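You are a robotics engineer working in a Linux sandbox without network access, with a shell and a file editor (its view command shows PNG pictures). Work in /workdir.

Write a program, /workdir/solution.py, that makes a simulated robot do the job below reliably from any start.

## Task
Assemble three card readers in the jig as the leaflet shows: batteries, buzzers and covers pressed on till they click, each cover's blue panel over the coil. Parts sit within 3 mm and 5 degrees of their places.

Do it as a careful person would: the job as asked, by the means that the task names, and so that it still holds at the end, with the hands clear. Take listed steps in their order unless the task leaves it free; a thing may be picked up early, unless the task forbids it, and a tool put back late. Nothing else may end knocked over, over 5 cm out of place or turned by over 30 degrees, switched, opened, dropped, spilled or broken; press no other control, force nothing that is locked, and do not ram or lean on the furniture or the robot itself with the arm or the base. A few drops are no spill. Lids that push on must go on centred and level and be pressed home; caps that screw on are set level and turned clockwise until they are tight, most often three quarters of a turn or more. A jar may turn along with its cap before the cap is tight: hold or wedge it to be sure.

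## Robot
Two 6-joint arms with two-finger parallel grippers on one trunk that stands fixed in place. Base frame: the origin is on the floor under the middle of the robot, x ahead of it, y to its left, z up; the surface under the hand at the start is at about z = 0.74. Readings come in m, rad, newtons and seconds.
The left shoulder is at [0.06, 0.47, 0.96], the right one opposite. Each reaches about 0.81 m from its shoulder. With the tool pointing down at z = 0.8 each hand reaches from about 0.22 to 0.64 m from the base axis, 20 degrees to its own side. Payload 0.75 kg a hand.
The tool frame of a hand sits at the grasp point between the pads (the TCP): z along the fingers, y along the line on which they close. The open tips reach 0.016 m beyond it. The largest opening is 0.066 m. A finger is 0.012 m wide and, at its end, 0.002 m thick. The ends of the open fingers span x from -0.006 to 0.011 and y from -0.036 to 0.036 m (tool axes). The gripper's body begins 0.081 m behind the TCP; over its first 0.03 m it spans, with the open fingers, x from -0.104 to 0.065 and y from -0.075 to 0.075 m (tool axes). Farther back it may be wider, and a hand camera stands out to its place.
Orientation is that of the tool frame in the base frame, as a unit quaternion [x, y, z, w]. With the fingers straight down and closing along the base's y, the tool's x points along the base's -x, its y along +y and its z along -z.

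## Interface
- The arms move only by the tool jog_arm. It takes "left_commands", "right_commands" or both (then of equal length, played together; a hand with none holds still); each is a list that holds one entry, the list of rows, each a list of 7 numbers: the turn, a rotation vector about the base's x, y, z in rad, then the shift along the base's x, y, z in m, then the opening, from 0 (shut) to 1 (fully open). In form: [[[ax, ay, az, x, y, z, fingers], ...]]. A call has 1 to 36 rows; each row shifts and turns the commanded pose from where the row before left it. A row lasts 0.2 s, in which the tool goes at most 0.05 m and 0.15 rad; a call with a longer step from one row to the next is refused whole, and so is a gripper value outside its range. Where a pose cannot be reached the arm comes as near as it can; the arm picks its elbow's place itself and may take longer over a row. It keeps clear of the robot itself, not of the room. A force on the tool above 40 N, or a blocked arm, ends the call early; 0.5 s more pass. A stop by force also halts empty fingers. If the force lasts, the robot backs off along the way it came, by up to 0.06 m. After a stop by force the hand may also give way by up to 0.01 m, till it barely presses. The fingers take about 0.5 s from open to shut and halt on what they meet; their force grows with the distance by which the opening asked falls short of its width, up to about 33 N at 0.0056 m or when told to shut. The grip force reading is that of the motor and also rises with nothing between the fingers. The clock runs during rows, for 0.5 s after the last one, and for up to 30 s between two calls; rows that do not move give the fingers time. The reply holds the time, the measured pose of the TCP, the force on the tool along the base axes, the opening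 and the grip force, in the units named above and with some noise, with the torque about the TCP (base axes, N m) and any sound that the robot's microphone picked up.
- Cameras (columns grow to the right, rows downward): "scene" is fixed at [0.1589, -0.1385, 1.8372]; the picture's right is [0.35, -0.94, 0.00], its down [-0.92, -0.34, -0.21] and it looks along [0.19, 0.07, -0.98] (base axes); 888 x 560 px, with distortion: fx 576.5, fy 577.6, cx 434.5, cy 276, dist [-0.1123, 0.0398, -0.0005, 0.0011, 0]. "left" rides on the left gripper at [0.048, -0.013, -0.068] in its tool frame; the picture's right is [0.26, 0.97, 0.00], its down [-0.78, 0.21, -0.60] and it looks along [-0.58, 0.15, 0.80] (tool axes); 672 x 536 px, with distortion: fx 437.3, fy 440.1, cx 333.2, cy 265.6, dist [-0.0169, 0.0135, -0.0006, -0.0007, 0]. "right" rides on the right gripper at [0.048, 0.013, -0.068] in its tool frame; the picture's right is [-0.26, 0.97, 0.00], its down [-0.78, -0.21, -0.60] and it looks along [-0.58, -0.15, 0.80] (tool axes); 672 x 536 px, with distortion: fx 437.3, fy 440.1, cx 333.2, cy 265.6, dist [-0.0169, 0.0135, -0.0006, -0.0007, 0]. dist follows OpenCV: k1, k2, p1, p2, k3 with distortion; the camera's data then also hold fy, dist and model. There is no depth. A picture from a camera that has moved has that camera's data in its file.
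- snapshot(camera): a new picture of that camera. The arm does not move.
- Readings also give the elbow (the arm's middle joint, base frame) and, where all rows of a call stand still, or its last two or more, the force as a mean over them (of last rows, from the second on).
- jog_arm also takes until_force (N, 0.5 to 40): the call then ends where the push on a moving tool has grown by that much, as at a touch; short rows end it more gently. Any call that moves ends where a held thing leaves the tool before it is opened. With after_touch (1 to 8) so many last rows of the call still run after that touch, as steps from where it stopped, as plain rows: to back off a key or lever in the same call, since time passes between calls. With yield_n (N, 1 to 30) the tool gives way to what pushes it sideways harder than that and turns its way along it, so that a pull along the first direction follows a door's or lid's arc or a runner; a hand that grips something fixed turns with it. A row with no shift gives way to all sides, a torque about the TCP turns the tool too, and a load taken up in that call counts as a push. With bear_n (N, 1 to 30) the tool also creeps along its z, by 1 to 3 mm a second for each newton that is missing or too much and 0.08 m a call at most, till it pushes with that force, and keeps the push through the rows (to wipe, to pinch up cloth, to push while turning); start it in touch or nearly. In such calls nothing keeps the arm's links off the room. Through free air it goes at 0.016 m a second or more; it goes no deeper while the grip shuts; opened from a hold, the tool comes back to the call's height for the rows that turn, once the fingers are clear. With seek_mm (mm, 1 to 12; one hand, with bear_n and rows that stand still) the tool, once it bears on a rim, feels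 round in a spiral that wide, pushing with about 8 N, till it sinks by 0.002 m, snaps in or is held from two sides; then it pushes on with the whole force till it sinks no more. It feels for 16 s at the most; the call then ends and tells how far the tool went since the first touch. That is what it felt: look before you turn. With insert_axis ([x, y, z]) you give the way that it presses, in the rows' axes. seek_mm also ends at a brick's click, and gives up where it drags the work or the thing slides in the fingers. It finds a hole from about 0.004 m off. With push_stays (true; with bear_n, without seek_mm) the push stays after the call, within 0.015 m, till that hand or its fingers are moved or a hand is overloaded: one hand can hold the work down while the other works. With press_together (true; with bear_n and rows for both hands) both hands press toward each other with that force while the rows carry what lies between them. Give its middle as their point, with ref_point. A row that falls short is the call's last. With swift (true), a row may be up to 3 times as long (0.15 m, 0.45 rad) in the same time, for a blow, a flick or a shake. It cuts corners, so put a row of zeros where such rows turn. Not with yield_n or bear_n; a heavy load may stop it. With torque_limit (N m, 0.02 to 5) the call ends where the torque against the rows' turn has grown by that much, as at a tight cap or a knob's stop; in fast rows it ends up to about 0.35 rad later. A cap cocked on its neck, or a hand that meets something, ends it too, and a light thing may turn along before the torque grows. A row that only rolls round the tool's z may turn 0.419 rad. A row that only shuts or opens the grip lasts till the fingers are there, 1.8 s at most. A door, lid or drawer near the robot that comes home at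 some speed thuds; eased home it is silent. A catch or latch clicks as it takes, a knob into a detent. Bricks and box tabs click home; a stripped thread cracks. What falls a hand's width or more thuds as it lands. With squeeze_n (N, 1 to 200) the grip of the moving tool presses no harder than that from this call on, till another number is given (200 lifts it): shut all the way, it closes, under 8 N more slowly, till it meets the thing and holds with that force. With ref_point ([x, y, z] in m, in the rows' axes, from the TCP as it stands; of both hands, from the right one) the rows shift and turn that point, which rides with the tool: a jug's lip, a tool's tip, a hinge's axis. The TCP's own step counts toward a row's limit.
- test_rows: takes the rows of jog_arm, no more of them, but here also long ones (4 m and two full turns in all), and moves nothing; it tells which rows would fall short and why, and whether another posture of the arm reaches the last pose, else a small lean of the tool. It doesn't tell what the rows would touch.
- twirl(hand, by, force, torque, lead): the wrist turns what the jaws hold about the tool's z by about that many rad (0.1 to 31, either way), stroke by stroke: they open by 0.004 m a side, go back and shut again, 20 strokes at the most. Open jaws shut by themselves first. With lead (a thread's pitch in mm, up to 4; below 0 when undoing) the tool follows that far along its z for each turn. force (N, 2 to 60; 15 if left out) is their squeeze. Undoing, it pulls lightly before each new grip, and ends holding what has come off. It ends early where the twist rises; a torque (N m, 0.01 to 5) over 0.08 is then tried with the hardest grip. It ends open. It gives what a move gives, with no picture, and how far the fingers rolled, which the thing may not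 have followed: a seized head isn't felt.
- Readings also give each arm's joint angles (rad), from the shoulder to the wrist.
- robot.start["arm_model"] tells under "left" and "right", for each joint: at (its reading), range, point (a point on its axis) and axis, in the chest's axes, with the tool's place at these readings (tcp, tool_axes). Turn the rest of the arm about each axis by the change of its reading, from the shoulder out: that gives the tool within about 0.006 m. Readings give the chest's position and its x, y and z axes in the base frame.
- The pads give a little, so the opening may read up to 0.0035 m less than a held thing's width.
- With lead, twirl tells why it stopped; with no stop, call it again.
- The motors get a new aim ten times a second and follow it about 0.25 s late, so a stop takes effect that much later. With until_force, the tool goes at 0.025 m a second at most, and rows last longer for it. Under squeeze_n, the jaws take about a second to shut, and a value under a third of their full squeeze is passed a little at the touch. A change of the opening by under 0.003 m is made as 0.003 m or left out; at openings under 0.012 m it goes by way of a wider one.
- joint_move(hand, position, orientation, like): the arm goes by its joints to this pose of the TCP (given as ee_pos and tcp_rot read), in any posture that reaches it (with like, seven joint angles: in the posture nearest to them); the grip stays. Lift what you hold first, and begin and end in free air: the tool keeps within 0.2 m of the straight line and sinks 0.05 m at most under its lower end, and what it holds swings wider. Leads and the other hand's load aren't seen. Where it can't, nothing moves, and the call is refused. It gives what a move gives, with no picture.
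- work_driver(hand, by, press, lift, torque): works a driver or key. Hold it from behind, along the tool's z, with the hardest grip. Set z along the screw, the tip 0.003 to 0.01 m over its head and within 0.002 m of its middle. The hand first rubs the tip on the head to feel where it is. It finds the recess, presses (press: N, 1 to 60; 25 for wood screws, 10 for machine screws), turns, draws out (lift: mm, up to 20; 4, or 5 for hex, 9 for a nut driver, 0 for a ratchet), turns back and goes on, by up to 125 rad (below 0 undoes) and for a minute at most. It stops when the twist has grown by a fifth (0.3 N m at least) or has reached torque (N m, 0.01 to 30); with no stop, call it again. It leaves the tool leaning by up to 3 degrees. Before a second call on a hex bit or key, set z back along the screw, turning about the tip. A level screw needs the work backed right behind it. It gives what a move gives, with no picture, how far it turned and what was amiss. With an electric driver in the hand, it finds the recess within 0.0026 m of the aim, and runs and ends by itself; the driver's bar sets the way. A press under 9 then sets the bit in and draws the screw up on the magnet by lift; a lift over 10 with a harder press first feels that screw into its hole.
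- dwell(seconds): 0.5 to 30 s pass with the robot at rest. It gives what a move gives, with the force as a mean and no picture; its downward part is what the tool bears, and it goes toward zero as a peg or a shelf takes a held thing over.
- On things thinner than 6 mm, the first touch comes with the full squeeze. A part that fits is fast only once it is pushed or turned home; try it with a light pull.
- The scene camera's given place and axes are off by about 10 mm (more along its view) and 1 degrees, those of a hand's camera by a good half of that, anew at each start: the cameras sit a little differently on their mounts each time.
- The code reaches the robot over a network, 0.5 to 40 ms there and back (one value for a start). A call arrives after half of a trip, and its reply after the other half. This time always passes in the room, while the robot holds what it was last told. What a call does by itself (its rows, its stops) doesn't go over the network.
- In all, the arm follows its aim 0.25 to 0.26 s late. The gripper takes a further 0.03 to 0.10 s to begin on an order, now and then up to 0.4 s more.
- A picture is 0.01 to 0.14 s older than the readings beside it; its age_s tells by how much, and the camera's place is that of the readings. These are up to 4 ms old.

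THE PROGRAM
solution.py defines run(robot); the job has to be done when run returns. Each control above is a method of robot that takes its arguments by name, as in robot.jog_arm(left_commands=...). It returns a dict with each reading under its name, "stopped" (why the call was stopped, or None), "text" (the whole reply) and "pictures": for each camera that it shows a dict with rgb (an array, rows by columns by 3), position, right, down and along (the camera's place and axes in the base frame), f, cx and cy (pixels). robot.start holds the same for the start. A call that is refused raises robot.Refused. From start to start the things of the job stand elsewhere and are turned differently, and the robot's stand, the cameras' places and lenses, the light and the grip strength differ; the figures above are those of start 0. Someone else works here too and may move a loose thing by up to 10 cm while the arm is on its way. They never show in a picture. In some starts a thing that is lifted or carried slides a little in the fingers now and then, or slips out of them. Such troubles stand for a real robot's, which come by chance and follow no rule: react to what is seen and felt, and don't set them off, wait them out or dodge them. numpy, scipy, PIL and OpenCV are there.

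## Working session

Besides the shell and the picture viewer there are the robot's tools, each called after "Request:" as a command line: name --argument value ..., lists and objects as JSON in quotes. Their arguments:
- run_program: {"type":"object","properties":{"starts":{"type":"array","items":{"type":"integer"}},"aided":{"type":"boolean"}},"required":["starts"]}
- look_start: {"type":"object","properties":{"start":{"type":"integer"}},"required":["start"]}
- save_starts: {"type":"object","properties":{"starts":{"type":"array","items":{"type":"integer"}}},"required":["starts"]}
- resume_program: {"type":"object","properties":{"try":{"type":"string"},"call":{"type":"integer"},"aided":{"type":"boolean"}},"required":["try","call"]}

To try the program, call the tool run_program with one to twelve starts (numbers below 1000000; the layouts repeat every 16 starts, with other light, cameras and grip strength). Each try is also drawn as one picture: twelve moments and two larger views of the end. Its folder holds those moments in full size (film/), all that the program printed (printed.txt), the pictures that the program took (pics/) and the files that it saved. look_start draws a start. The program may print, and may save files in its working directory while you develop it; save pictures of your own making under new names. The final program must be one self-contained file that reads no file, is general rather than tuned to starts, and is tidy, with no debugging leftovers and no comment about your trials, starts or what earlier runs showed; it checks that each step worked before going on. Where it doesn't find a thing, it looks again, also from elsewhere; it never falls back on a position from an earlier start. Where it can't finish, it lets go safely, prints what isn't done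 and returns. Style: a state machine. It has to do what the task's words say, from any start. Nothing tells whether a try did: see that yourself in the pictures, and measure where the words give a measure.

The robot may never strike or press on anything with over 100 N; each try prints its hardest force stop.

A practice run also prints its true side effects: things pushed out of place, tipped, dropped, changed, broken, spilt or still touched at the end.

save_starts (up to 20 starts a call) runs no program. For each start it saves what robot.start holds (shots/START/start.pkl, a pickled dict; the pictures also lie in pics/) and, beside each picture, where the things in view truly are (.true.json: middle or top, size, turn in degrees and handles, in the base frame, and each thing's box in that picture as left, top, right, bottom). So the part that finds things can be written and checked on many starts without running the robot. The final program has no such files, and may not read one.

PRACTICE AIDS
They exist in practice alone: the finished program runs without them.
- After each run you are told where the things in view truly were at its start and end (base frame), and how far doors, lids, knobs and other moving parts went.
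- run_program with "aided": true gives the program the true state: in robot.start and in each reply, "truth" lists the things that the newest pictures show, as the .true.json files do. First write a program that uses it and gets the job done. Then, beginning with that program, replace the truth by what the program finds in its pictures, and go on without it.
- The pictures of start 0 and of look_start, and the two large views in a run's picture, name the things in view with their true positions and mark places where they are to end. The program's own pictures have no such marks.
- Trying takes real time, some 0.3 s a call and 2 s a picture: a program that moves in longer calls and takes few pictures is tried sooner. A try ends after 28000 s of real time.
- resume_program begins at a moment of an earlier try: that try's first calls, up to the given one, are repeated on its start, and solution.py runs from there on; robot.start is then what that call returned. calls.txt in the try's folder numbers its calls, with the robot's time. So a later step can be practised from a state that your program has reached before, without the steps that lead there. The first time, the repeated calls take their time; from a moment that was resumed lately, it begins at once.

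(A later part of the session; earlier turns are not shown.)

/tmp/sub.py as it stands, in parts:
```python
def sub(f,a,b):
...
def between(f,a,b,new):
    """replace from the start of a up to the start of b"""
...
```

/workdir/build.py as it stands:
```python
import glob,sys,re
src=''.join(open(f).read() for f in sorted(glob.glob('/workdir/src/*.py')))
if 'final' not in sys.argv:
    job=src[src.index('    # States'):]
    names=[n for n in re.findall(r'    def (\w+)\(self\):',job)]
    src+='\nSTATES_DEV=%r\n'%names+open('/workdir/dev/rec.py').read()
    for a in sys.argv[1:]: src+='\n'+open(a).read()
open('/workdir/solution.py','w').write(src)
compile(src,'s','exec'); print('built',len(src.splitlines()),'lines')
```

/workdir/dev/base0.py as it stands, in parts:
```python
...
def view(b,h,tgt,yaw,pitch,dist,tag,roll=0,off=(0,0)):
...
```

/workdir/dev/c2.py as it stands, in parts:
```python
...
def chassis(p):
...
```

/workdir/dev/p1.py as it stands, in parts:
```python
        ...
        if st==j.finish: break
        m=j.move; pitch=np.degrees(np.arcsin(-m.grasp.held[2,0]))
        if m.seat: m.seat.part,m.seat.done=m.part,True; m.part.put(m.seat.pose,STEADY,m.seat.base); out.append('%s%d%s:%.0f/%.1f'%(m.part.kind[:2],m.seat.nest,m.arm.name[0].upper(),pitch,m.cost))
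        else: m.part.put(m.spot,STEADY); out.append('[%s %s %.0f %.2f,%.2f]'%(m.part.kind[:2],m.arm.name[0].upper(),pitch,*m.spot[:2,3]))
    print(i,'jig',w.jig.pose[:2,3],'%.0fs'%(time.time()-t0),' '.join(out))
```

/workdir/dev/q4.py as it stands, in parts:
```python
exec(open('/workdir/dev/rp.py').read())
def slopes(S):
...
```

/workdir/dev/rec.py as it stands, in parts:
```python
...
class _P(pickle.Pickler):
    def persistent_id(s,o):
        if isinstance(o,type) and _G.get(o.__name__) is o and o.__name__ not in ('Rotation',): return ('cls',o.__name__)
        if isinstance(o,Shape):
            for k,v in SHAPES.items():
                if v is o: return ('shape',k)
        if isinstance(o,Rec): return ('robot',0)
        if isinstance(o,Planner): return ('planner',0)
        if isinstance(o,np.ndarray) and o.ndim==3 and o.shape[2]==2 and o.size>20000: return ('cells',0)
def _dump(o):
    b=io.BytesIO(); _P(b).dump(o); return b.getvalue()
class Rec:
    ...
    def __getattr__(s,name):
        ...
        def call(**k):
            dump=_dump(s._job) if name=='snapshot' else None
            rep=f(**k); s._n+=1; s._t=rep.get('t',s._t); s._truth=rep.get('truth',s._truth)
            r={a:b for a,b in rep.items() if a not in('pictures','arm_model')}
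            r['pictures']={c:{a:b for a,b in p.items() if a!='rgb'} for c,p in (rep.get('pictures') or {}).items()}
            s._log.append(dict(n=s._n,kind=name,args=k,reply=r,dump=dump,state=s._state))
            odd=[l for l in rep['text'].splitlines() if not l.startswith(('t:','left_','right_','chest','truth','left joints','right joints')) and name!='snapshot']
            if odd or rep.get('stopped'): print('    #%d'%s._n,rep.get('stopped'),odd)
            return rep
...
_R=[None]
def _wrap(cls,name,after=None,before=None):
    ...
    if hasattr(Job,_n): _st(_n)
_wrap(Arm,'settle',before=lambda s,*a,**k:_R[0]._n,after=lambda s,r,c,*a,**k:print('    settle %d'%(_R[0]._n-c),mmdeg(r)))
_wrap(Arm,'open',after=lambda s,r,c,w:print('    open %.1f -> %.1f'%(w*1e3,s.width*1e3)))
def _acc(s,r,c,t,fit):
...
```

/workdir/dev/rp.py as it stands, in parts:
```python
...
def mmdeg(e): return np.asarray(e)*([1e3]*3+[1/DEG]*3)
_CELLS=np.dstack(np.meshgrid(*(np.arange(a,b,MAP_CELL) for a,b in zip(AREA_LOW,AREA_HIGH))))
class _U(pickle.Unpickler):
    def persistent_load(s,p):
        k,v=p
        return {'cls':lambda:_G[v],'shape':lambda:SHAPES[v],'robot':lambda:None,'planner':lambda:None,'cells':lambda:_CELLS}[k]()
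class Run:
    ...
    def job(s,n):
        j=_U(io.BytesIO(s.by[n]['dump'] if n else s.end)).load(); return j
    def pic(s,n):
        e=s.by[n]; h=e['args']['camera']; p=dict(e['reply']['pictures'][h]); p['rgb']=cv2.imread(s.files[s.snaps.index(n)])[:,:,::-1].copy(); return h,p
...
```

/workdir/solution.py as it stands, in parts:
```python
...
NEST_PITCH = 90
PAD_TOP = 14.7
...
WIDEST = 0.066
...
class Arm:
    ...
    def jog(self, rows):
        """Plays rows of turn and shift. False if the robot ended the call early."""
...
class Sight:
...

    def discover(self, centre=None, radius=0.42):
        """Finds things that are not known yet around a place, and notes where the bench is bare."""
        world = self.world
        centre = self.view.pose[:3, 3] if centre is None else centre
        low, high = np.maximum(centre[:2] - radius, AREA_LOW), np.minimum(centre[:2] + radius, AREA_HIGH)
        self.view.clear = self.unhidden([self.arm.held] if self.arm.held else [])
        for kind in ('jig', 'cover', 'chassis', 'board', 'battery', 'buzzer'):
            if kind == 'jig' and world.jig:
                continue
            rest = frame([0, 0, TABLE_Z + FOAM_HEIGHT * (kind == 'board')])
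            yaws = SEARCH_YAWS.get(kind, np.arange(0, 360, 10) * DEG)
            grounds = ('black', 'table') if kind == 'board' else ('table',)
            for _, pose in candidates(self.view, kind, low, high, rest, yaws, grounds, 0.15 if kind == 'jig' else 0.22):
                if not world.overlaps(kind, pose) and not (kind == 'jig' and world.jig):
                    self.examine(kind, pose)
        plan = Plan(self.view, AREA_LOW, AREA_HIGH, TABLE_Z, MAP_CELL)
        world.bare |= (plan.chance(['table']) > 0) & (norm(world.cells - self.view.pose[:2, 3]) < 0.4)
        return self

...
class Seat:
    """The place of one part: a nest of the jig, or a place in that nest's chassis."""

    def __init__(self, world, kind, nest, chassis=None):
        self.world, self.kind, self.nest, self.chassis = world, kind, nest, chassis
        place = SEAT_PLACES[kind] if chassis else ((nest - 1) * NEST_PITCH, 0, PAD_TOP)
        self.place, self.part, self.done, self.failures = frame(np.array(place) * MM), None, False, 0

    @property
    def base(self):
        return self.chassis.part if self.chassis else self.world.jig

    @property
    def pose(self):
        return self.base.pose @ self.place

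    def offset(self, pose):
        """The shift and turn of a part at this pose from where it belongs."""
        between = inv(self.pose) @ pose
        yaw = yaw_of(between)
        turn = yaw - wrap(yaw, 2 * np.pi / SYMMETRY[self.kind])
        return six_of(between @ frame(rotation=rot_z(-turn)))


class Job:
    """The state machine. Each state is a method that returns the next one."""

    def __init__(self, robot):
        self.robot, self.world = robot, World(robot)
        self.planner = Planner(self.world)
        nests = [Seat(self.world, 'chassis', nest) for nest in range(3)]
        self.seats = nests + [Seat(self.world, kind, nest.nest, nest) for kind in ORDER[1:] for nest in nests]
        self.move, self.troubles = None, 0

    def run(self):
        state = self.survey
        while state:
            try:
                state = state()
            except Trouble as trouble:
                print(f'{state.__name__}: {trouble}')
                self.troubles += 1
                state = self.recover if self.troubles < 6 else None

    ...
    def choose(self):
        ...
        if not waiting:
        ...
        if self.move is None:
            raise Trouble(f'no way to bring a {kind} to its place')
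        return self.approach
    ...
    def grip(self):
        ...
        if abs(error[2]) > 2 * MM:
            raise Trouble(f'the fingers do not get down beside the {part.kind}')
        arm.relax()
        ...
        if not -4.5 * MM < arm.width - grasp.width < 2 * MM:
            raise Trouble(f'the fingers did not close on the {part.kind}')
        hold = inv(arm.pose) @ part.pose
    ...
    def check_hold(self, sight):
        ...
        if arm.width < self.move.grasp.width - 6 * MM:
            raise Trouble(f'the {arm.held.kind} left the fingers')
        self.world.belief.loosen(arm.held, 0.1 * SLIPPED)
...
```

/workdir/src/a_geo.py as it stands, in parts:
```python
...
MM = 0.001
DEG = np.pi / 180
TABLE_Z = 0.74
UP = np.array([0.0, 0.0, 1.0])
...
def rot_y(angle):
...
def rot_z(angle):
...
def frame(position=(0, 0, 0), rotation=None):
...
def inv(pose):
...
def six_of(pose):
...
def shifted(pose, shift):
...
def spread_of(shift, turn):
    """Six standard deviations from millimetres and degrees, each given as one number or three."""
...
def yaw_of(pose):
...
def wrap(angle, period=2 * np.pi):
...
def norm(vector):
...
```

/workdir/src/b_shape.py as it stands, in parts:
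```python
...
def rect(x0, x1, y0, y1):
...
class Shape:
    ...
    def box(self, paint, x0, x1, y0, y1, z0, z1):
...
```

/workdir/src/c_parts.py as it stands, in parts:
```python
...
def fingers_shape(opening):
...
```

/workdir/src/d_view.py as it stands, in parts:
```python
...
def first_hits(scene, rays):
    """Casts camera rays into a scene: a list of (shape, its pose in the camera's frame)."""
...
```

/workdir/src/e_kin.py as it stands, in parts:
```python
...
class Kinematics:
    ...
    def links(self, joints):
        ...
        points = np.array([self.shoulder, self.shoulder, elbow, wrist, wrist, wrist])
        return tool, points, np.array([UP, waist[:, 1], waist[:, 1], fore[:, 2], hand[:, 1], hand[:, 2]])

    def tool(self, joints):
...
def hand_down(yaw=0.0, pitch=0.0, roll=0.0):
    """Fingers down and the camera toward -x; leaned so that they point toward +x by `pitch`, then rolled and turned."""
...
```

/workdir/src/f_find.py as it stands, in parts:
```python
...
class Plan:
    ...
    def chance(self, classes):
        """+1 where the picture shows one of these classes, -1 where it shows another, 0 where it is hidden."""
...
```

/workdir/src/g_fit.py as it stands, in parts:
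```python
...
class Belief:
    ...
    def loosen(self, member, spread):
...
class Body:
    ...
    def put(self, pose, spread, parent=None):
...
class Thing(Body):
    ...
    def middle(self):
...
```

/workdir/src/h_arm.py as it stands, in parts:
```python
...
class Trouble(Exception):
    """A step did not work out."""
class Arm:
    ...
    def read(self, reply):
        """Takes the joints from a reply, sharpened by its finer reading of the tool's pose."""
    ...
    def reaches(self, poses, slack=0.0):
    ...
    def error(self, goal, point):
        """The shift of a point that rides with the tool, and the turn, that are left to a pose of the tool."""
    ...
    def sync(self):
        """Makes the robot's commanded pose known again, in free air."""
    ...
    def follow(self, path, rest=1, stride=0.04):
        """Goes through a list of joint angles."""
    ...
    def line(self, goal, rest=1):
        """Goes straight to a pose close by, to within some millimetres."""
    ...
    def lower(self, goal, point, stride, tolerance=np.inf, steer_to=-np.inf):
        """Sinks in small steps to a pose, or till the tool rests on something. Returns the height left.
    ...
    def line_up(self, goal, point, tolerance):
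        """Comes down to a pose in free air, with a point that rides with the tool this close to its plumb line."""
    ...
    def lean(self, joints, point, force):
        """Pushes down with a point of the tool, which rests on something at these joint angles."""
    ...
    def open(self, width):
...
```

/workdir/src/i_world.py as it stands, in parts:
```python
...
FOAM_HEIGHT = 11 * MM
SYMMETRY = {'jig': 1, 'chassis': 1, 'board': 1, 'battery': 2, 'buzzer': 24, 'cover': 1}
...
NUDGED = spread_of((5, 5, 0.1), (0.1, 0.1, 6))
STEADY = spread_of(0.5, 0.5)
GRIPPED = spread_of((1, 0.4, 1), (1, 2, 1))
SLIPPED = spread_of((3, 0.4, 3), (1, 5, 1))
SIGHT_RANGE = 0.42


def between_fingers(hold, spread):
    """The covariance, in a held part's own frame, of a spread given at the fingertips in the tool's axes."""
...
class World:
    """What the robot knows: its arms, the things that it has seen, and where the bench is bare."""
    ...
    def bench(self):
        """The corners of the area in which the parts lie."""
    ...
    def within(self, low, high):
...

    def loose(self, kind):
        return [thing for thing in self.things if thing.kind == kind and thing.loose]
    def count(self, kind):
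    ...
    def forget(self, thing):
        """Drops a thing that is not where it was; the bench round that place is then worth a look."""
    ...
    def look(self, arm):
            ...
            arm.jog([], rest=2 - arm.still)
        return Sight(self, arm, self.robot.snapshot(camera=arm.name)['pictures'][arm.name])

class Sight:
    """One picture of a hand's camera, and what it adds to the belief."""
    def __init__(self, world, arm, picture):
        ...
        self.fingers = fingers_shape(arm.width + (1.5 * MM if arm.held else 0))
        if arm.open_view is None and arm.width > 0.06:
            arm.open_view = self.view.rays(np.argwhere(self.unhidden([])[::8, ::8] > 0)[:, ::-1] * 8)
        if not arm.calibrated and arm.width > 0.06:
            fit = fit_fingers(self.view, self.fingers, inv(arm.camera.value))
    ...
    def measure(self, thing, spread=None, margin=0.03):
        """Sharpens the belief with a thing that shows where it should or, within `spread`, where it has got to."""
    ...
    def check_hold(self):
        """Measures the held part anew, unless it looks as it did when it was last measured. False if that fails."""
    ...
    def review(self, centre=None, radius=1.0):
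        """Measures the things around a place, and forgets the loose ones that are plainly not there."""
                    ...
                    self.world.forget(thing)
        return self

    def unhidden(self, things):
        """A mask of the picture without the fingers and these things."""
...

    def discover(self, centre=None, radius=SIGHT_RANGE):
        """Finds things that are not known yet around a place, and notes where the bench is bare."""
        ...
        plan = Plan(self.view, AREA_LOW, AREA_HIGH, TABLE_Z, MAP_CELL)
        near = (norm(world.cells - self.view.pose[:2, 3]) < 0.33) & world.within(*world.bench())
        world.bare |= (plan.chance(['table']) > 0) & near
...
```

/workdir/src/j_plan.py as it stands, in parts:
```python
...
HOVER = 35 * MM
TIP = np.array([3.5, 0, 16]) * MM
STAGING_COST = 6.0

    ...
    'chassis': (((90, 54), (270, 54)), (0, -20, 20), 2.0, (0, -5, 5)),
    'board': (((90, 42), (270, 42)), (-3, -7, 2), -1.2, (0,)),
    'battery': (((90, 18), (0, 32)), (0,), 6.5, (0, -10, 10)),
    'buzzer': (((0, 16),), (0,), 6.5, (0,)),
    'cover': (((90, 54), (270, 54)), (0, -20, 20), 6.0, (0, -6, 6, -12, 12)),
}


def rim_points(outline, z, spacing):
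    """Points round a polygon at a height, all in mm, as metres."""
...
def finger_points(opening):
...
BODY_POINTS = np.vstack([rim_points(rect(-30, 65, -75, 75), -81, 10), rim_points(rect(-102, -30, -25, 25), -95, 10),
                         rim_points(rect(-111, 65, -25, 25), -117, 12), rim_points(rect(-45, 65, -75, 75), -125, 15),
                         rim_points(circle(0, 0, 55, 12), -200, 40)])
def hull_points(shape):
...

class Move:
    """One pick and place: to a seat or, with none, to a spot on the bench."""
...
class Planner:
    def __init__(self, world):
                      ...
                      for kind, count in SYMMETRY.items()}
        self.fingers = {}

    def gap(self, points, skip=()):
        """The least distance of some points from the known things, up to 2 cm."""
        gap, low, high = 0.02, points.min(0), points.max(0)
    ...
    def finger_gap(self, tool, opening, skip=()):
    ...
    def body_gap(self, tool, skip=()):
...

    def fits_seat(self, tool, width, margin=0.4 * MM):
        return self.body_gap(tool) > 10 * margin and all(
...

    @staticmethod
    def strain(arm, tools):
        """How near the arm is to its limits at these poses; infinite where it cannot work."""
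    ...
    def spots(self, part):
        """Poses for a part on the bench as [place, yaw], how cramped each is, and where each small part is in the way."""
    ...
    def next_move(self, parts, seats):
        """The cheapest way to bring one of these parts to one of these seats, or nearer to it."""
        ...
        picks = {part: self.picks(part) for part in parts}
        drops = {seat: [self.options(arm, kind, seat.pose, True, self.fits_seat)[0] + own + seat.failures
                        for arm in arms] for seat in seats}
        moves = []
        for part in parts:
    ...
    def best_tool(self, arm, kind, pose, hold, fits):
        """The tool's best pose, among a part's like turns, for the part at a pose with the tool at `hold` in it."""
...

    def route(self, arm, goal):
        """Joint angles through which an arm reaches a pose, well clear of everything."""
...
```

```bash
cd /workdir; python3 - <<'EOF'
exec(open('dev/sub.py').read())
f='src/i_world.py'
sub(f,"""        if arm.open_view is None and arm.width > 0.06:
            arm.open_view = self.view.rays(np.argwhere(self.unhidden([])[::8, ::8] > 0)[:, ::-1] * 8)
""","")
sub(f,"SIGHT_RANGE = 0.42\n","")
sub(f,"radius=SIGHT_RANGE","radius=0.42")
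between(f,"        near = (norm(world.cells","        return self\n\n    def examine","""        clear = world.clarity(self.view.pose[:3, 3]) * world.within(*world.bench())
        world.bare |= (plan.chance(['table']) > 0) & (clear > 0.3)
        shown = cv2.erode(plan.shown.astype(np.uint8), np.ones((7, 7), np.uint8))
        world.unseen *= 1 - clear * shown * world.within(low, high)
""")
sub(f,"    def loose(self",'''    def clarity(self, eye, stride=1):
        """How likely a part on each cell of the map is to be found from here."""
        distances = np.hypot(norm(self.cells[::stride, ::stride] - eye[:2]), eye[2] - TABLE_Z)
        return np.clip((0.56 - distances) / 0.2, 0, 0.9)

    def loose(self''')

f='src/j_plan.py'
sub(f,"TIP = np.array([3.5, 0, 16]) * MM\n","")
sub(f,"(-3, -7, 2), -1.2, (0,))","(-3, -7, 2), 0.3, (0,))")
sub(f,"(0,), 6.5, (0, -10, 10))","(0,), 7.0, (0, -10, 10))")
sub(f,"(0,), 6.5, (0,))","(0,), 7.0, (0,))")
sub(f,"""    'cover': (((90, 54), (270, 54)), (0, -20, 20), 6.0, (0, -6, 6, -12, 12)),
}
""","""    'cover': (((90, 54), (270, 54)), (0, -20, 20), 6.0, (0, -6, 6, -12, 12)),
}
PRESS_POINTS = {'chassis': (0, 10, 11.9), 'board': (0, -4, 4.4), 'battery': (0, 0, 14), 'buzzer': (0, 0, 14),
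                'cover': (0, 0, 21)}
""")
sub(f,"""        self.fingers = {}

""","""        self.fingers = {}
        self.lookouts = [(arm, pose) for arm in world.arms for pose in lookouts_of(arm)]

""")
sub(f,"class Move:",'''def lookouts_of(arm):
    """Poses high over the near half of the bench."""
    poses = [frame([x, y * arm.side, z], hand_down(yaw * DEG, pitch * DEG))
             for x in (0.22, 0.29, 0.36, 0.43) for y in np.arange(0.06, 0.6, 0.1)
             for z, pitch in ((1.0, -24), (0.95, -12), (0.95, 0), (0.95, 12)) for yaw in (-60, 0, 60)]
    return [pose for pose in poses if arm.reaches(pose, -0.1) and carry(pose, BODY_POINTS)[:, 0].max() < 0.55]


class Move:''')
between(f,"    def fits_seat(","    @staticmethod",'''    def fits_seat(self, tool, width, skip, margin=0.4 * MM):
        return self.body_gap(tool, skip) > 3.6 * MM + margin and all(
            self.finger_gap(tool, width + spare, skip) > margin for spare in (0, 4 * MM))

    def release_opening(self, arm, width):
        """How far the fingers can open from the part that they hold."""
        openings = [min(width + spare * MM, WIDEST) for spare in (12, 8, 6)]
        return next((opening for opening in openings if self.finger_gap(arm.pose, opening) > MM), width + 4 * MM)

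''')
sub(f,"""        drops = {seat: [self.options(arm, kind, seat.pose, True, self.fits_seat)[0] + own + seat.failures
                        for arm in arms] for seat in seats}
""","""        drops = {seat: [self.options(arm, kind, seat.pose, True, lambda *hand: self.fits_seat(*hand, parts))[0] + own
                        for arm in arms] for seat in seats}
""")
sub(f,"    def route(",'''    def seat_tool(self, arm, seat, hold, width, skip=()):
        """The tool's pose that brings a part to its seat, a little tilted if need be."""
        for tilt in (0, 2, -2, 4, -4):
            tilted = hold @ frame(TIP) @ frame(rotation=rot_y(tilt * DEG)) @ frame(-TIP)
            tool = self.best_tool(arm, seat.kind, seat.pose, tilted,
                                  lambda tool: self.fits_seat(tool, width, skip, -0.5 * MM))
            if tool is not None:
                return tool, tilted
        return None, None

    def spot_for(self, arm, width):
        """A spot on the bench where an arm can put down what it holds."""
        part = arm.held
        poses, costs, blocked = self.spots(part)
        tools = poses @ inv(part.value)
        costs += self.strain(arm, tools) + 5 * norm(poses[..., :2, 3] - part.middle[:2]) + 1e3 * sum(blocked.values())
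        for index in zip(*np.unravel_index(np.argsort(costs, axis=None)[:600], costs.shape)):
            if costs[index] < 1e3 and self.opening(tools[index], width, [part]):
                return poses[index]
        return None

    def press_tool(self, arm, part):
        """The tool's pose with the shut fingertips on a part, leaning along the arm, and the point that touches."""
        top = carry(part.pose, np.array(PRESS_POINTS[part.kind]) * MM)
        way, tips = top - arm.kinematics.shoulder, rim_points(rect(-1.5, 8.5, -1.6, 1.6), 16, 1)
        options = []
        for pitch in np.arange(0, 61, 5) * DEG:
            for twist in np.arange(-150, 151, 30) * DEG:
                rotation = hand_down(np.arctan2(way[1], way[0]), pitch) @ rot_z(twist)
                heights = tips @ rotation[2]
                point = tips[heights < heights.min() + 0.3 * MM].mean(0)
                tool = frame(top - rotation @ point, rotation)
                cost = self.strain(arm, tool) + (pitch / (25 * DEG)) ** 2 + 0.3 * abs(twist - arm.joints[5])
                options.append((cost, tool, point))
        for cost, tool, point in sorted(options, key=lambda option: option[0]):
            if np.isfinite(cost) and self.body_gap(tool) > 8 * MM and self.finger_gap(tool, 0, [part]) > 2 * MM:
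                return tool, point
        return None, None

    def lookout(self):
        """An arm and a pose, not used before, from which much shows of what is least known of the bench."""
        world, windows = self.world, {}
        rays = np.dstack([*np.meshgrid(np.arange(-20, 21) / 25, np.arange(-16, 17) / 25), np.ones((33, 41))])
        for arm in world.arms:
            owners = first_hits([(fingers_shape(WIDEST), inv(arm.camera.value))], rays.reshape(-1, 3))[3]
            window = (owners.reshape(33, 41) < 0) & (np.abs(rays) < [0.75, 0.59, 2]).all(-1)
            windows[arm] = cv2.erode(window.astype(np.uint8), np.ones((3, 3), np.uint8))
        weights = (world.unseen * world.within(*world.bench()))[::4, ::4]
        points = np.dstack([world.cells[::4, ::4], np.full(weights.shape, TABLE_Z)])

        def gain(arm, pose):
            camera = pose @ arm.camera.value
            seen = carry(inv(camera), points)
            cells = np.clip(np.round(25 * seen[..., :2] / np.maximum(seen[..., 2:], 0.01)) + [20, 16], 0, [40, 32])
            shown = windows[arm][cells[..., 1].astype(int), cells[..., 0].astype(int)]
            return (weights * shown * world.clarity(camera[:3, 3], 4)).sum() * (0.6 if arm.parked else 1)

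        return self.lookouts.pop(int(np.argmax([gain(*lookout) for lookout in self.lookouts])))

    def route(''')
EOF
cat > src/k_job.py <<'EOF'


# ----------------------------------------------------------------- the job

ORDER = ('chassis', 'board', 'battery', 'buzzer', 'cover')
CLICKING = ('battery', 'buzzer', 'cover')
SEAT_PLACES = {'board': (0, 22, 12.2), 'battery': (-12.5, -30.1, 8.9), 'buzzer': (12.5, -32.05, 8.9),
               'cover': (0, 0, 8.9)}
RIMS = {'chassis': 6 * MM, 'board': 5.8 * MM, 'battery': 5 * MM, 'buzzer': 5.2 * MM, 'cover': 9.1 * MM}
MOST_TROUBLES = 25


class Seat:
    """The place of one part: a nest of the jig, or a place in that nest's chassis."""

    def __init__(self, world, kind, nest, chassis=None):
        self.world, self.kind, self.nest, self.chassis = world, kind, nest, chassis
        place = SEAT_PLACES[kind] if chassis else ((nest - 1) * NEST_PITCH, 0, PAD_TOP)
        self.place, self.part, self.done = frame(np.array(place) * MM), None, False
        self.presses, self.misses = 0, 0

    def __str__(self):
        return f'the {self.kind} of reader {self.nest + 1}'

    @property
    def base(self):
        return self.chassis.part if self.chassis else self.world.jig

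    @property
    def pose(self):
        return self.base.pose @ self.place

    def like(self, pose):
        """Of the poses at which a part sits here, the one nearest to this pose."""
        yaw = yaw_of(inv(self.pose) @ pose)
        return self.pose @ frame(rotation=rot_z(yaw - wrap(yaw, 2 * np.pi / SYMMETRY[self.kind])))

    def offset(self, pose):
        """How far a part at this pose is from its place: sideways, in height, in tilt and in turn."""
        six = six_of(inv(self.like(pose)) @ pose)
        return norm(six[:2]), six[2], norm(six[3:5]), abs(six[5]) * (self.kind != 'buzzer')


class Job:
    """The state machine. Each state is a method that returns the next one."""

    def __init__(self, robot):
        self.robot, self.world = robot, World(robot)
        self.planner = Planner(self.world)
        nests = [Seat(self.world, 'chassis', nest) for nest in range(3)]
        self.seats = nests + [Seat(self.world, kind, nest.nest, nest) for kind in ORDER[1:] for nest in nests]
        self.move, self.troubles = None, 0

    def run(self):
        state = self.survey
        while state:
            try:
                state = state()
            except Trouble as trouble:
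                print(f'{state.__name__}: {trouble}')
                self.troubles += 1
                state = self.recover if self.troubles < MOST_TROUBLES + 3 else self.report

    # Getting about

    def go(self, arm, goal):
        if not arm.in_step:
            arm.sync()
        arm.parked = False
        arm.follow(self.planner.route(arm, goal), rest=2)

    def park(self, arm):
        if not arm.parked:
            self.go(arm, frame([0.28, 0.47 * arm.side, 0.97], hand_down()))
            arm.parked = True

    def travel(self, arm, goal):
        for other in self.world.arms:
            if other is not arm:
                self.park(other)
        self.go(arm, goal)

    def rise(self, arm, height=HOVER):
        arm.line(shifted(arm.pose, height * UP), rest=2)

    def look_round(self):
        arm, pose = self.planner.lookout()
        arm.grip = 1.0
        self.travel(arm, pose)
        self.world.look(arm).review().discover()

    def look_holding(self, place):
        """Checks the held part and the things round a place."""
        arm = self.move.arm
        if arm.width < self.move.grasp.width - 6 * MM:
            raise Trouble(f'the {arm.held.kind} left the fingers')
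        sight = self.world.look(arm)
        if not sight.check_hold():
            raise Trouble(f'the {arm.held.kind} has turned in the fingers')
        return sight.review(place[:3, 3], 0.08)

    def let_go(self, pose, spread, parent=None):
        arm = self.move.arm
        arm.open(self.planner.release_opening(arm, self.move.grasp.width))
        arm.held.put(pose, spread, parent)
        arm.held = None
        self.rise(arm)

    # States

    def survey(self):
        world = self.world
        for arm in world.arms:
            Sight(world, arm, self.robot.start['pictures'][arm.name]).review().discover()
        for number in range(12):
            if number < 4 or not world.jig or any(world.count(kind) < 3 for kind in ORDER):
                self.look_round()
        return self.choose

    def choose(self):
        waiting = [seat for seat in self.seats if not seat.done]
        if not waiting or self.troubles >= MOST_TROUBLES:
            return self.finish
        kind = waiting[0].kind
        parts = self.world.loose(kind)
        if not parts or not self.world.jig:
            return self.search
        astray = [part for part in parts if part.pose[2, 3] > TABLE_Z + FOAM_HEIGHT + 4 * MM]
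        self.move = self.planner.next_move(astray or parts, [seat for seat in waiting if seat.kind == kind])
        if self.move is None:
            self.look_round()
            raise Trouble(f'no way to bring a {kind} to its place')
        return self.preview if self.move.seat and kind in ('chassis', 'cover') else self.approach

    def search(self):
        kind = next(seat.kind for seat in self.seats if not seat.done)
        for _ in range(6):
            self.look_round()
            if self.world.jig and self.world.loose(kind):
                return self.choose
        self.troubles += 3
        raise Trouble(f'no {kind if self.world.jig else "jig"} in sight')

    def preview(self):
        """A large part in the hand hides its seat, so the empty hand looks there first."""
        arm, part, grasp, seat = self.move.arm, self.move.part, self.move.grasp, self.move.seat
        tool, _ = self.planner.seat_tool(arm, seat, grasp.held, grasp.width, [part])
        arm.grip = 1.0
        self.travel(arm, shifted(tool, HOVER * UP))
        self.world.look(arm).review(seat.pose[:3, 3], 0.08)
        return self.approach if part in self.world.things else self.choose

    def approach(self):
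        arm, part, grasp = self.move.arm, self.move.part, self.move.grasp
        arm.grip = min(1.0, (grasp.width + 12 * MM) / WIDEST)
        self.travel(arm, shifted(self.move.tool, HOVER * UP))
        expected = part.middle
        sight = self.world.look(arm).review(expected, 0.1)
        if part not in sight.seen and part in self.world.things:
            self.world.forget(part)
        sight.discover(expected, 0.13)
        if part not in sight.seen:
            self.troubles += 0.5
            return self.choose
        opening = self.planner.opening(self.move.tool, grasp.width, [part])
        if opening is None or not arm.reaches(self.move.tool, 0.05):
            self.troubles += 0.25
            return self.choose
        arm.open(opening)
        return self.grip

    def grip(self):
        arm, part, grasp = self.move.arm, self.move.part, self.move.grasp
        clear = (part.shape.high[2] - carry(grasp.pose, finger_points(grasp.width))[:, 2].min() + 4 * MM) * UP
        part.failures += 1
        arm.line_up(shifted(self.move.tool, clear), TIP, 1.5 * MM)
        if not self.world.look(arm).measure(part, NUDGED):
            raise Trouble(f'the {part.kind} is not under the hand')
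        arm.line_up(shifted(self.move.tool, clear), TIP, 1.2 * MM)
        if arm.lower(self.move.tool, TIP, 6 * MM) > 2.5 * MM:
            raise Trouble(f'the fingers do not get down beside the {part.kind}')
        arm.open(0)
        if not -4.5 * MM < arm.width - grasp.width < 2 * MM:
            raise Trouble(f'the fingers did not close on the {part.kind}')
        hold = frame((inv(arm.pose) @ part.pose)[:3, 3] * [1, 0, 1], inv(self.move.turn @ grasp.held)[:3, :3])
        part.put(arm.pose @ hold, between_fingers(hold, GRIPPED), arm)
        part.failures -= 1
        arm.held, arm.hold_picture = part, None
        self.rise(arm)
        self.look_holding(part.pose)
        return self.carry

    def carry(self):
        move = self.move
        arm, hold, width = move.arm, inv(move.part.value), move.grasp.width
        if move.seat:
            tool, move.hold = self.planner.seat_tool(arm, move.seat, hold, width)
        else:
            tool = self.planner.best_tool(arm, move.part.kind, move.spot, hold,
                                          lambda tool: self.planner.opening(tool, width, [move.part]))
        if tool is None:
            return self.put_aside
        self.travel(arm, shifted(tool, HOVER * UP))
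        return self.insert if move.seat else self.set_down

    def put_aside(self):
        move = self.move
        move.part.failures += 1
        self.troubles += 0.5
        move.seat, move.spot = None, self.planner.spot_for(move.arm, move.grasp.width)
        if move.spot is None:
            raise Trouble(f'no room for the {move.part.kind} on the bench')
        self.travel(move.arm, shifted(move.spot @ inv(move.part.value), HOVER * UP))
        return self.set_down

    def set_down(self):
        arm, part, spot = self.move.arm, self.move.part, self.move.spot
        self.look_holding(spot).discover(spot[:3, 3], 0.13)
        tool = self.planner.best_tool(arm, part.kind, spot, inv(part.value),
                                      lambda tool: self.planner.opening(tool, self.move.grasp.width, [part]))
        if tool is None or self.planner.gap(carry(spot, hull_points(part.shape))) < 2 * MM:
            return self.put_aside
        point = part.value[:3, 3]
        arm.line_up(shifted(tool, 5 * MM * UP), point, 2 * MM)
        if arm.lower(shifted(tool, -2 * MM * UP), point, 2 * MM) > 9 * MM:
            self.world.bare[norm(self.world.cells - spot[:2, 3]) < part.shape.radius] = False
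            self.rise(arm)
            return self.put_aside
        lying = frame([*part.pose[:2, 3], TABLE_Z], rot_z(yaw_of(part.pose)))
        self.let_go(lying, spread_of((3, 3, 0.3), (0.2, 0.2, 4)))
        self.world.look(arm).review(lying[:3, 3], 0.1)
        return self.choose

    def insert(self):
        arm, part, seat = self.move.arm, self.move.part, self.move.seat
        rim = RIMS[part.kind]

        def goal(height):
            tool, _ = self.planner.seat_tool(arm, seat, inv(part.value), self.move.grasp.width)
            return None if tool is None else shifted(tool, height * UP)

        for _ in range(2):
            for height, tolerance in ((rim + 5 * MM, MM), (rim + 2 * MM, 0.5 * MM)):
                self.look_holding(seat.pose)
                if goal(height) is None:
                    self.rise(arm)
                    return self.put_aside
                arm.line_up(goal(height), part.value[:3, 3], tolerance)
            if arm.lower(goal(-1.5 * MM), part.value[:3, 3], 2 * MM, steer_to=rim) < rim - 0.5 * MM:
                break
            self.look_holding(seat.pose)
            if seat.offset(part.pose)[1] < rim - 2 * MM:
                break
            seat.misses += 1
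            if seat.misses % 2:
                self.rise(arm, 12 * MM)
        seat.part, seat.presses = part, 0
        self.let_go(seat.like(part.pose), spread_of(1.5, 2.5), seat.base)
        self.world.belief.loosen(seat.base, spread_of((0.3, 0.3, 0.1), (0.1, 0.1, 0.3)) * (seat.chassis is not None))
        return self.inspect

    def inspect(self):
        arm, seat = self.move.arm, self.move.seat
        part = seat.part
        for attempt in range(3):
            sight = self.world.look(arm)
            sight.measure(seat.base)
            if sight.measure(part, spread_of(5, 10)):
                break
            self.go(arm, shifted(arm.pose @ frame([-0.015, 0.02 * (-1) ** attempt, 0]), 0.02 * UP))
        else:
            seat.part = None
            self.world.forget(part)
            raise Trouble(f'{seat} does not show in its place')
        sight.review(seat.pose[:3, 3], 0.08)
        side, height, tilt, turn = seat.offset(part.pose)
        near = side < 2.5 * MM and turn < 4.5 * DEG
        down = near and height < 1.8 * MM and tilt < 4 * DEG
        if down and (part.kind not in CLICKING or seat.presses >= 2):
            seat.done = True
            return self.choose
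        if near and seat.presses < 2:
            return self.press
        seat.part = None
        part.put(part.pose, spread_of(1, 2))
        raise Trouble(f'{seat} does not sit in its place')

    def press(self):
        arm, seat = self.move.arm, self.move.seat
        part, clicks = seat.part, arm.clicks
        seat.presses += 1
        tool, point = self.planner.press_tool(arm, part)
        if tool is None:
            raise Trouble(f'no room to press {seat}')
        arm.grip = 0.0
        self.go(arm, shifted(tool, 20 * MM * UP))
        arm.open(0)
        arm.line_up(shifted(tool, 4 * MM * UP), point, MM)
        arm.lower(shifted(tool, -5 * MM * UP), point, 2 * MM, steer_to=6 * MM)
        joints = arm.joints
        home = (seat.pose @ frame(np.array(PRESS_POINTS[part.kind]) * MM))[2, 3]
        for force in (7, 12, 16, 20, 24, 28) if part.kind in CLICKING else (6,):
            arm.lean(joints, point, force)
            if arm.clicks > clicks or carry(arm.pose, point)[2] > home + 3.5 * MM:
                break
        self.rise(arm)
        if arm.clicks > clicks:
            part.put(seat.like(part.pose), spread_of(0.5, 0.5), seat.base)
            seat.done = True
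            return self.choose
        self.world.belief.loosen(part, spread_of(1.5, 2.5))
        arm.open(WIDEST)
        return self.inspect

    def recover(self):
        """Gets the hand into free air, finds out what it holds and takes up the work from there."""
        for arm in self.world.arms:
            if not arm.parked and arm.pose[2, 3] < TABLE_Z + 0.09:
                if not arm.held:
                    arm.open(max(arm.width + 4 * MM, arm.grip * WIDEST))
                arm.in_step = False
                arm.jog([np.r_[0, 0, 0, 0.012 * UP]] * 4)
            if not arm.in_step:
                arm.sync()
        if self.move is None:
            return self.choose
        arm, seat = self.move.arm, self.move.seat
        if arm.held and arm.width > self.move.grasp.width - 6 * MM:
            return self.put_aside
        if arm.held:
            self.world.forget(arm.held)
            arm.held = None
        arm.open(WIDEST)
        if seat and seat.part and not seat.done:
            return self.inspect
        self.world.look(arm).review().discover()
        return self.choose

    def finish(self):
        for arm in self.world.arms:
            self.park(arm)
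        return self.report

    def report(self):
        missing = [str(seat) for seat in self.seats if not seat.done]
        print('Not done: ' + ', '.join(missing) if missing else 'All three card readers are assembled.')


def run(robot):
    Job(robot).run()
EOF
python3 - <<'EOF'
exec(open('/workdir/dev/sub.py').read())
sub('src/k_job.py',"tool, move.hold = self.planner.seat_tool(","tool = self.planner.seat_tool(")
sub('src/k_job.py',"tool, _ = self.planner.seat_tool(arm, seat, grasp.held","tool = self.planner.seat_tool(arm, seat, grasp.held")
sub('src/k_job.py',"tool, _ = self.planner.seat_tool(arm, seat, inv(","tool = self.planner.seat_tool(arm, seat, inv(")
sub('src/j_plan.py',"""                return tool, tilted
        return None, None""","""                return tool
        return None""")
sub('src/k_job.py',"def carry(self)","def bring(self)")
sub('src/k_job.py',"return self.carry","return self.bring")
f='dev/rec.py'
sub(f,"""        if isinstance(o,np.ndarray) and o.ndim==3 and o.shape[2]==2 and o.size>20000: return ('cells',0)""","""        if isinstance(o,np.ndarray) and o.ndim==3 and o.shape[2]==2 and o.size>20000: return ('cells',0)
        if isinstance(o,tuple) and len(o)==2 and isinstance(o[0],np.ndarray) and o[0].dtype==bool: return ('planner',0)
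        if isinstance(o,np.ndarray) and o.ndim==2 and o.size>20000 and o.dtype==float: return ('unseen',0)""")
sub(f,"""odd=[l for l in rep['text'].splitlines() if not l.startswith(('t:','left_','right_','chest','truth','left joints','right joints')) and name!='snapshot']""","""odd=[l for l in rep['text'].splitlines() if not l.startswith(('t:','left_','right_','chest','truth','taken')) and 'joints allow' not in l]""")
sub(f,"""_wrap(Arm,'settle',before=lambda s,*a,**k:_R[0]._n,after=lambda s,r,c,*a,**k:print('    settle %d'%(_R[0]._n-c),mmdeg(r)))""","""_wrap(Arm,'lower',before=lambda s,*a,**k:_R[0]._n,after=lambda s,r,c,g,p,*a,**k:print('    lower %d h%.1f'%(_R[0]._n-c,r*1e3),mmdeg(s.error(g,p))))
_wrap(Arm,'line',after=lambda s,r,c,g,*a,**k:print('    line',mmdeg(s.error(g,TIP))))
def _lean(s,r,c,j,p,f):
    seat=_R[0]._job.move.seat; print('    lean %d'%f,(carry(inv(seat.pose)@s.pose,p)*1e3-PRESS_POINTS[seat.kind]),np.array(_R[0]._log[-1]['reply'][s.name+'_force']))
_wrap(Arm,'lean',after=_lean)
_wrap(Seat,'offset',after=lambda s,r,c,p:print('    offset',mmdeg(six_of(inv(s.like(p))@p))))""")
sub(f,"print('    open %.1f -> %.1f'%(w*1e3,s.width*1e3))","print('    open %.1f -> %.1f'%(w*1e3,s.width*1e3)) if w==0 or abs(w-s.width)>0.001 else None")
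sub('dev/rp.py',"'cells':lambda:_CELLS}","'cells':lambda:_CELLS,'unseen':lambda:np.ones(_CELLS.shape[:2])}")
sub('dev/p1.py',"""        m=j.move;""","""        m=j.move
        if m.seat: assert j.planner.seat_tool(m.arm,m.seat,m.grasp.held,m.grasp.width,[m.part]) is not None
       """)
sub('dev/p1.py',"""m.part.put(m.seat.pose,STEADY,m.seat.base); out.append('%s%d%s:%.0f/%.1f'%(m.part.kind[:2],m.seat.nest,m.arm.name[0].upper(),pitch,m.cost))""","""m.part.put(m.seat.pose,STEADY,m.seat.base); pt=j.planner.press_tool(m.arm,m.part)[0]; out.append('%s%d%s:%.0f/%.1f/%s'%(m.part.kind[:2],m.seat.nest,m.arm.name[0].upper(),pitch,m.cost,'NOPRESS' if pt is None else '%.0f'%np.degrees(np.arccos(-pt[2,2]))))""")
sub('dev/p1.py',"    return j\n","    j.look_round=lambda:None\n    return j\n")
sub('dev/p1.py',"0.741]","0.74]")
EOF
python3 build.py && (python3 dev/p1.py 0 1 2 3 4 5 6 7 > /tmp/a.txt & python3 dev/p1.py 8 9 10 11 12 13 14 15 > /tmp/b.txt; wait; cat /tmp/a.txt /tmp/b.txt)
```

```text
built 2071 lines
0 jig [ 0.511 -0.042] 17s ch0L:-15/0.3/15 [ch L -30 0.39,-0.10] ch2R:0/0.0/10 [ch L 25 0.39,-0.10] ch1R:-20/0.3/15 bo0L:-20/0.5/15 [bo L 0 0.32,-0.01] bo2R:-5/0.0/5 [bo L 0 0.32,0.00] bo1R:-20/0.7/20 ba2R:0/0.0/0 ba0L:-10/0.1/5 ba1R:-15/0.2/10 bu2R:0/0.3/0 bu1R:-5/0.3/5 bu0R:-25/0.8/25 co2R:0/0.0/0 co1R:20/0.4/15 [co R 0 0.37,-0.03] co0L:-15/0.3/15
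1 jig [0.512 0.058] 16s ch0L:0/0.0/0 ch1L:-15/0.2/15 ch2L:-40/3.6/30 bo0L:0/0.0/0 bo1L:-20/0.8/15 [bo L -5 0.35,-0.03] bo2R:-25/0.7/20 ba0L:0/0.0/0 ba1L:-5/0.0/5 ba2R:-15/0.3/15 bu0L:0/0.3/0 bu2R:-10/0.4/10 bu1R:-25/1.0/25 co2R:-20/0.5/15 [co R 0 0.35,0.00] co0L:0/0.0/0 [co R 0 0.35,0.00] co1L:-15/0.2/15
2 jig [0.511 0.06 ] 17s ch0L:0/0.0/0 ch1L:15/0.4/15 [ch L 15 0.39,-0.04] ch2R:-20/0.5/20 bo0L:0/0.0/0 bo1L:-15/0.9/15 [bo L -5 0.35,0.00] bo2R:-25/0.7/20 ba0L:0/0.0/0 ba1L:-5/0.0/5 ba2R:-20/0.6/15 bu0L:-5/0.3/0 bu1L:-10/0.4/10 bu2R:-10/0.4/10 co2R:-20/0.5/15 [co R 0 0.33,-0.02] co0L:0/0.0/0 [co R 0 0.36,-0.07] co1L:-15/0.2/15
3 jig [0.509 0.007] 13s ch0L:-5/0.0/10 ch1L:20/3.8/25 [ch L -10 0.32,-0.05] ch2R:-10/0.1/10 bo0L:-10/0.1/10 bo1L:-40/1.3/25 [bo L 0 0.32,-0.03] bo2R:-15/0.2/10 ba2R:-5/0.0/5 ba0L:-10/0.2/0 ba1R:-25/0.6/20 bu0L:0/0.3/0 bu2R:0/0.3/0 bu1L:-20/0.6/20 co2R:-10/0.1/10 co1R:-35/1.1/25 [co R -10 0.33,-0.02] co0L:-5/0.0/5
4 jig [ 0.561 -0.042] 14s ch0L:-30/0.8/25 [ch L 15 0.40,-0.05] ch2R:-10/0.1/15 [ch L -30 0.41,-0.08] ch1R:-30/1.0/25 bo0L:-35/1.2/25 [bo L 5 0.39,-0.01] bo2R:-15/0.2/15 [bo L 5 0.39,-0.01] bo1R:-35/1.4/30 ba2R:-10/0.1/5 ba0L:-20/0.4/15 ba1R:30/2.1/20 bu2R:0/0.3/5 bu1R:-15/0.6/15 bu0L:20/0.7/20 co2R:-10/0.1/10 co1R:-30/1.0/25 [co R 0 0.40,-0.09] co0L:-30/0.8/25
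5 jig [ 0.511 -0.091] 12s ch1R:15/0.2/10 ch0L:-30/1.0/25 [ch L -5 0.35,-0.03] ch2R:0/0.0/0 bo1R:-25/0.6/10 bo0L:-40/1.4/25 [bo L -5 0.34,-0.05] bo2R:0/0.0/0 ba2R:0/0.0/0 ba1R:-5/0.0/5 ba0L:-20/0.3/15 bu1R:0/0.3/0 bu2R:0/0.3/0 bu0R:-15/0.5/15 co2R:0/0.0/0 co1R:10/0.1/5 co0R:-40/1.4/20
6 jig [ 0.461 -0.092] 16s ch0L:-20/0.4/15 [ch L 5 0.30,-0.03] ch1R:0/0.0/0 [ch L -15 0.31,-0.03] ch2R:0/0.0/10 bo1R:-15/0.2/5 bo0L:-25/0.6/15 [bo L 0 0.29,-0.04] bo2R:0/0.0/10 ba1R:0/0.0/0 ba2R:0/0.0/0 ba0R:-10/0.2/10 bu1R:0/0.3/0 bu2R:0/0.3/0 bu0R:-5/0.3/5 co1R:0/0.0/0 co2R:0/0.0/0 co0R:-35/1.1/15
7 jig [ 0.51  -0.141] 21s [ch L -10 0.44,0.07] ch0R:-30/0.8/15 [ch L -15 0.49,0.07] ch1R:-35/1.2/0 [ch L -10 0.46,0.08] ch2R:-30/1.6/0 bo1R:-5/0.0/5 [bo L -5 0.46,0.05] bo0R:-25/0.5/15 [bo L -5 0.46,0.05] bo2R:-25/0.7/0 ba1R:0/0.0/0 ba2R:0/0.0/0 ba0R:-10/0.1/10 bu1R:0/0.3/0 bu2R:0/0.3/0 bu0R:-5/0.3/5 co1R:0/0.0/0 co2R:0/0.0/0 co0R:-35/1.3/15
8 jig [0.46  0.059] 12s ch0L:0/0.0/0 ch1L:0/0.0/10 ch2L:-35/3.0/20 bo0L:0/0.0/10 bo1L:-5/0.5/10 bo2L:-35/1.3/25 ba0L:0/0.0/0 ba1L:0/0.0/0 ba2R:-5/0.0/5 bu2R:0/0.3/0 bu0L:-15/0.5/0 bu1R:-20/0.6/20 co2R:-10/0.1/10 co1R:-40/3.1/25 [co R 0 0.28,-0.03] co0L:0/0.0/0
9 jig [ 0.51  -0.042] 19s ch0L:-15/0.3/15 [ch L -25 0.35,-0.09] ch2R:0/0.0/0 [ch L -25 0.35,-0.09] ch1R:-20/0.3/15 bo0L:-20/0.5/15 [bo L -15 0.32,-0.09] bo2R:-5/0.0/5 [bo L -15 0.33,-0.08] bo1R:-25/0.5/20 ba2R:0/0.0/0 ba0L:-5/0.0/5 ba1R:-15/0.2/10 bu2R:0/0.3/0 bu1R:-5/0.3/5 bu0R:-25/0.8/25 co2R:0/0.0/0 co1R:-20/0.3/15 [co R 0 0.37,-0.03] co0L:-15/0.3/15
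10 jig [0.461 0.007] 16s ch0L:0/0.0/0 ch1L:-15/0.3/15 [ch L 15 0.29,-0.10] ch2R:0/0.0/5 bo0L:0/0.0/0 bo1L:-35/1.1/15 [bo L -5 0.29,-0.07] bo2R:5/0.0/10 ba2R:0/0.0/0 ba0L:0/0.0/0 ba1L:-5/0.0/5 bu2R:0/0.3/0 bu0L:0/0.3/0 bu1R:-10/0.4/10 co2R:0/0.0/0 co1R:-20/0.5/15 [co R 0 0.31,-0.04] co0L:0/0.0/0
11 jig [ 0.561 -0.141] 17s ch0R:50/8.1/25 [ch L 45 0.40,-0.14] ch2R:0/0.0/0 [ch L 45 0.40,-0.14] ch1R:-10/0.1/10 bo2R:-15/0.2/5 [bo L -25 0.41,-0.09] bo1R:-15/0.2/15 [bo L -30 0.42,-0.09] bo0R:-35/1.1/25 ba2R:0/0.0/0 ba1R:-30/0.7/5 [ba L 20 0.38,-0.08] ba0R:-25/0.7/20 bu1R:0/0.3/0 bu2R:0/0.3/0 bu0R:-15/0.5/15 co2R:0/0.0/0 co1R:-10/0.1/10 co0R:-30/0.8/25
12 jig [ 0.461 -0.092] 17s ch0L:-15/0.6/15 [ch L 15 0.27,-0.10] ch1R:0/0.0/0 [ch L 15 0.27,-0.10] ch2R:0/0.0/0 bo1R:-15/0.2/0 bo0L:-25/0.6/15 [bo L 5 0.28,-0.07] bo2R:0/0.0/0 ba1R:0/0.0/0 ba2R:0/0.0/0 ba0R:-10/0.2/10 bu1R:0/0.3/0 bu2R:0/0.3/0 bu0R:-5/0.3/5 co1R:0/0.0/0 co2R:0/0.0/0 co0R:-35/1.0/15
13 jig [ 0.511 -0.042] 16s ch0L:-15/0.3/15 [ch L -10 0.33,-0.07] ch2R:0/0.0/5 [ch L 10 0.33,-0.07] ch1R:-20/0.3/15 bo0L:-20/0.5/15 [bo L 0 0.33,-0.03] bo2R:-5/0.0/5 [bo L 0 0.33,-0.03] bo1R:-25/0.5/20 ba2R:0/0.0/0 ba0L:-5/0.0/5 ba1R:-15/0.2/10 bu2R:0/0.3/0 bu1R:-5/0.3/5 bu0L:-10/0.4/10 co2R:-5/0.0/0 co1R:-20/0.3/15 [co R -5 0.34,-0.03] co0L:-15/0.3/15
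14 jig [ 0.562 -0.092] 13s ch0L:-40/3.3/35 [ch L 25 0.41,-0.08] ch2R:5/0.0/5 [ch L 20 0.41,-0.08] ch1R:-20/0.3/20 bo1R:-35/1.5/20 [bo L -15 0.40,-0.05] bo2R:-10/0.1/10 [bo L -20 0.39,-0.05] FAIL no way to bring a board to its place [ 0.39 -0.05] ba2R:0/0.0/0 ba1R:-15/0.3/15 ba0L:-35/2.0/25 bu2R:0/0.3/0 bu1R:-10/0.4/10 bu0R:-25/0.9/25 co2R:5/0.0/5 co1R:-20/0.3/15 FAIL no way to bring a cover to its place [ 0.713 -0.346]
15 jig [ 0.51  -0.042] 23s ch0L:-15/0.3/15 [bu R 0 0.40,-0.21] [ch L -15 0.32,-0.09] ch2R:0/0.0/0 [ch L 15 0.32,-0.09] ch1R:-20/0.3/15 bo0L:-20/0.5/15 [bo L -10 0.35,-0.06] bo2R:-5/0.0/5 [bo L -10 0.33,-0.06] bo1R:-25/0.5/20 ba2R:0/0.0/0 ba0L:-5/0.0/5 ba1R:-15/0.2/10 bu2R:0/0.3/0 bu1R:-5/0.3/5 bu0L:20/0.7/10 co2R:0/0.0/0 co1R:-20/0.3/15 [co R 0 0.33,-0.08] co0L:-15/0.3/15
```

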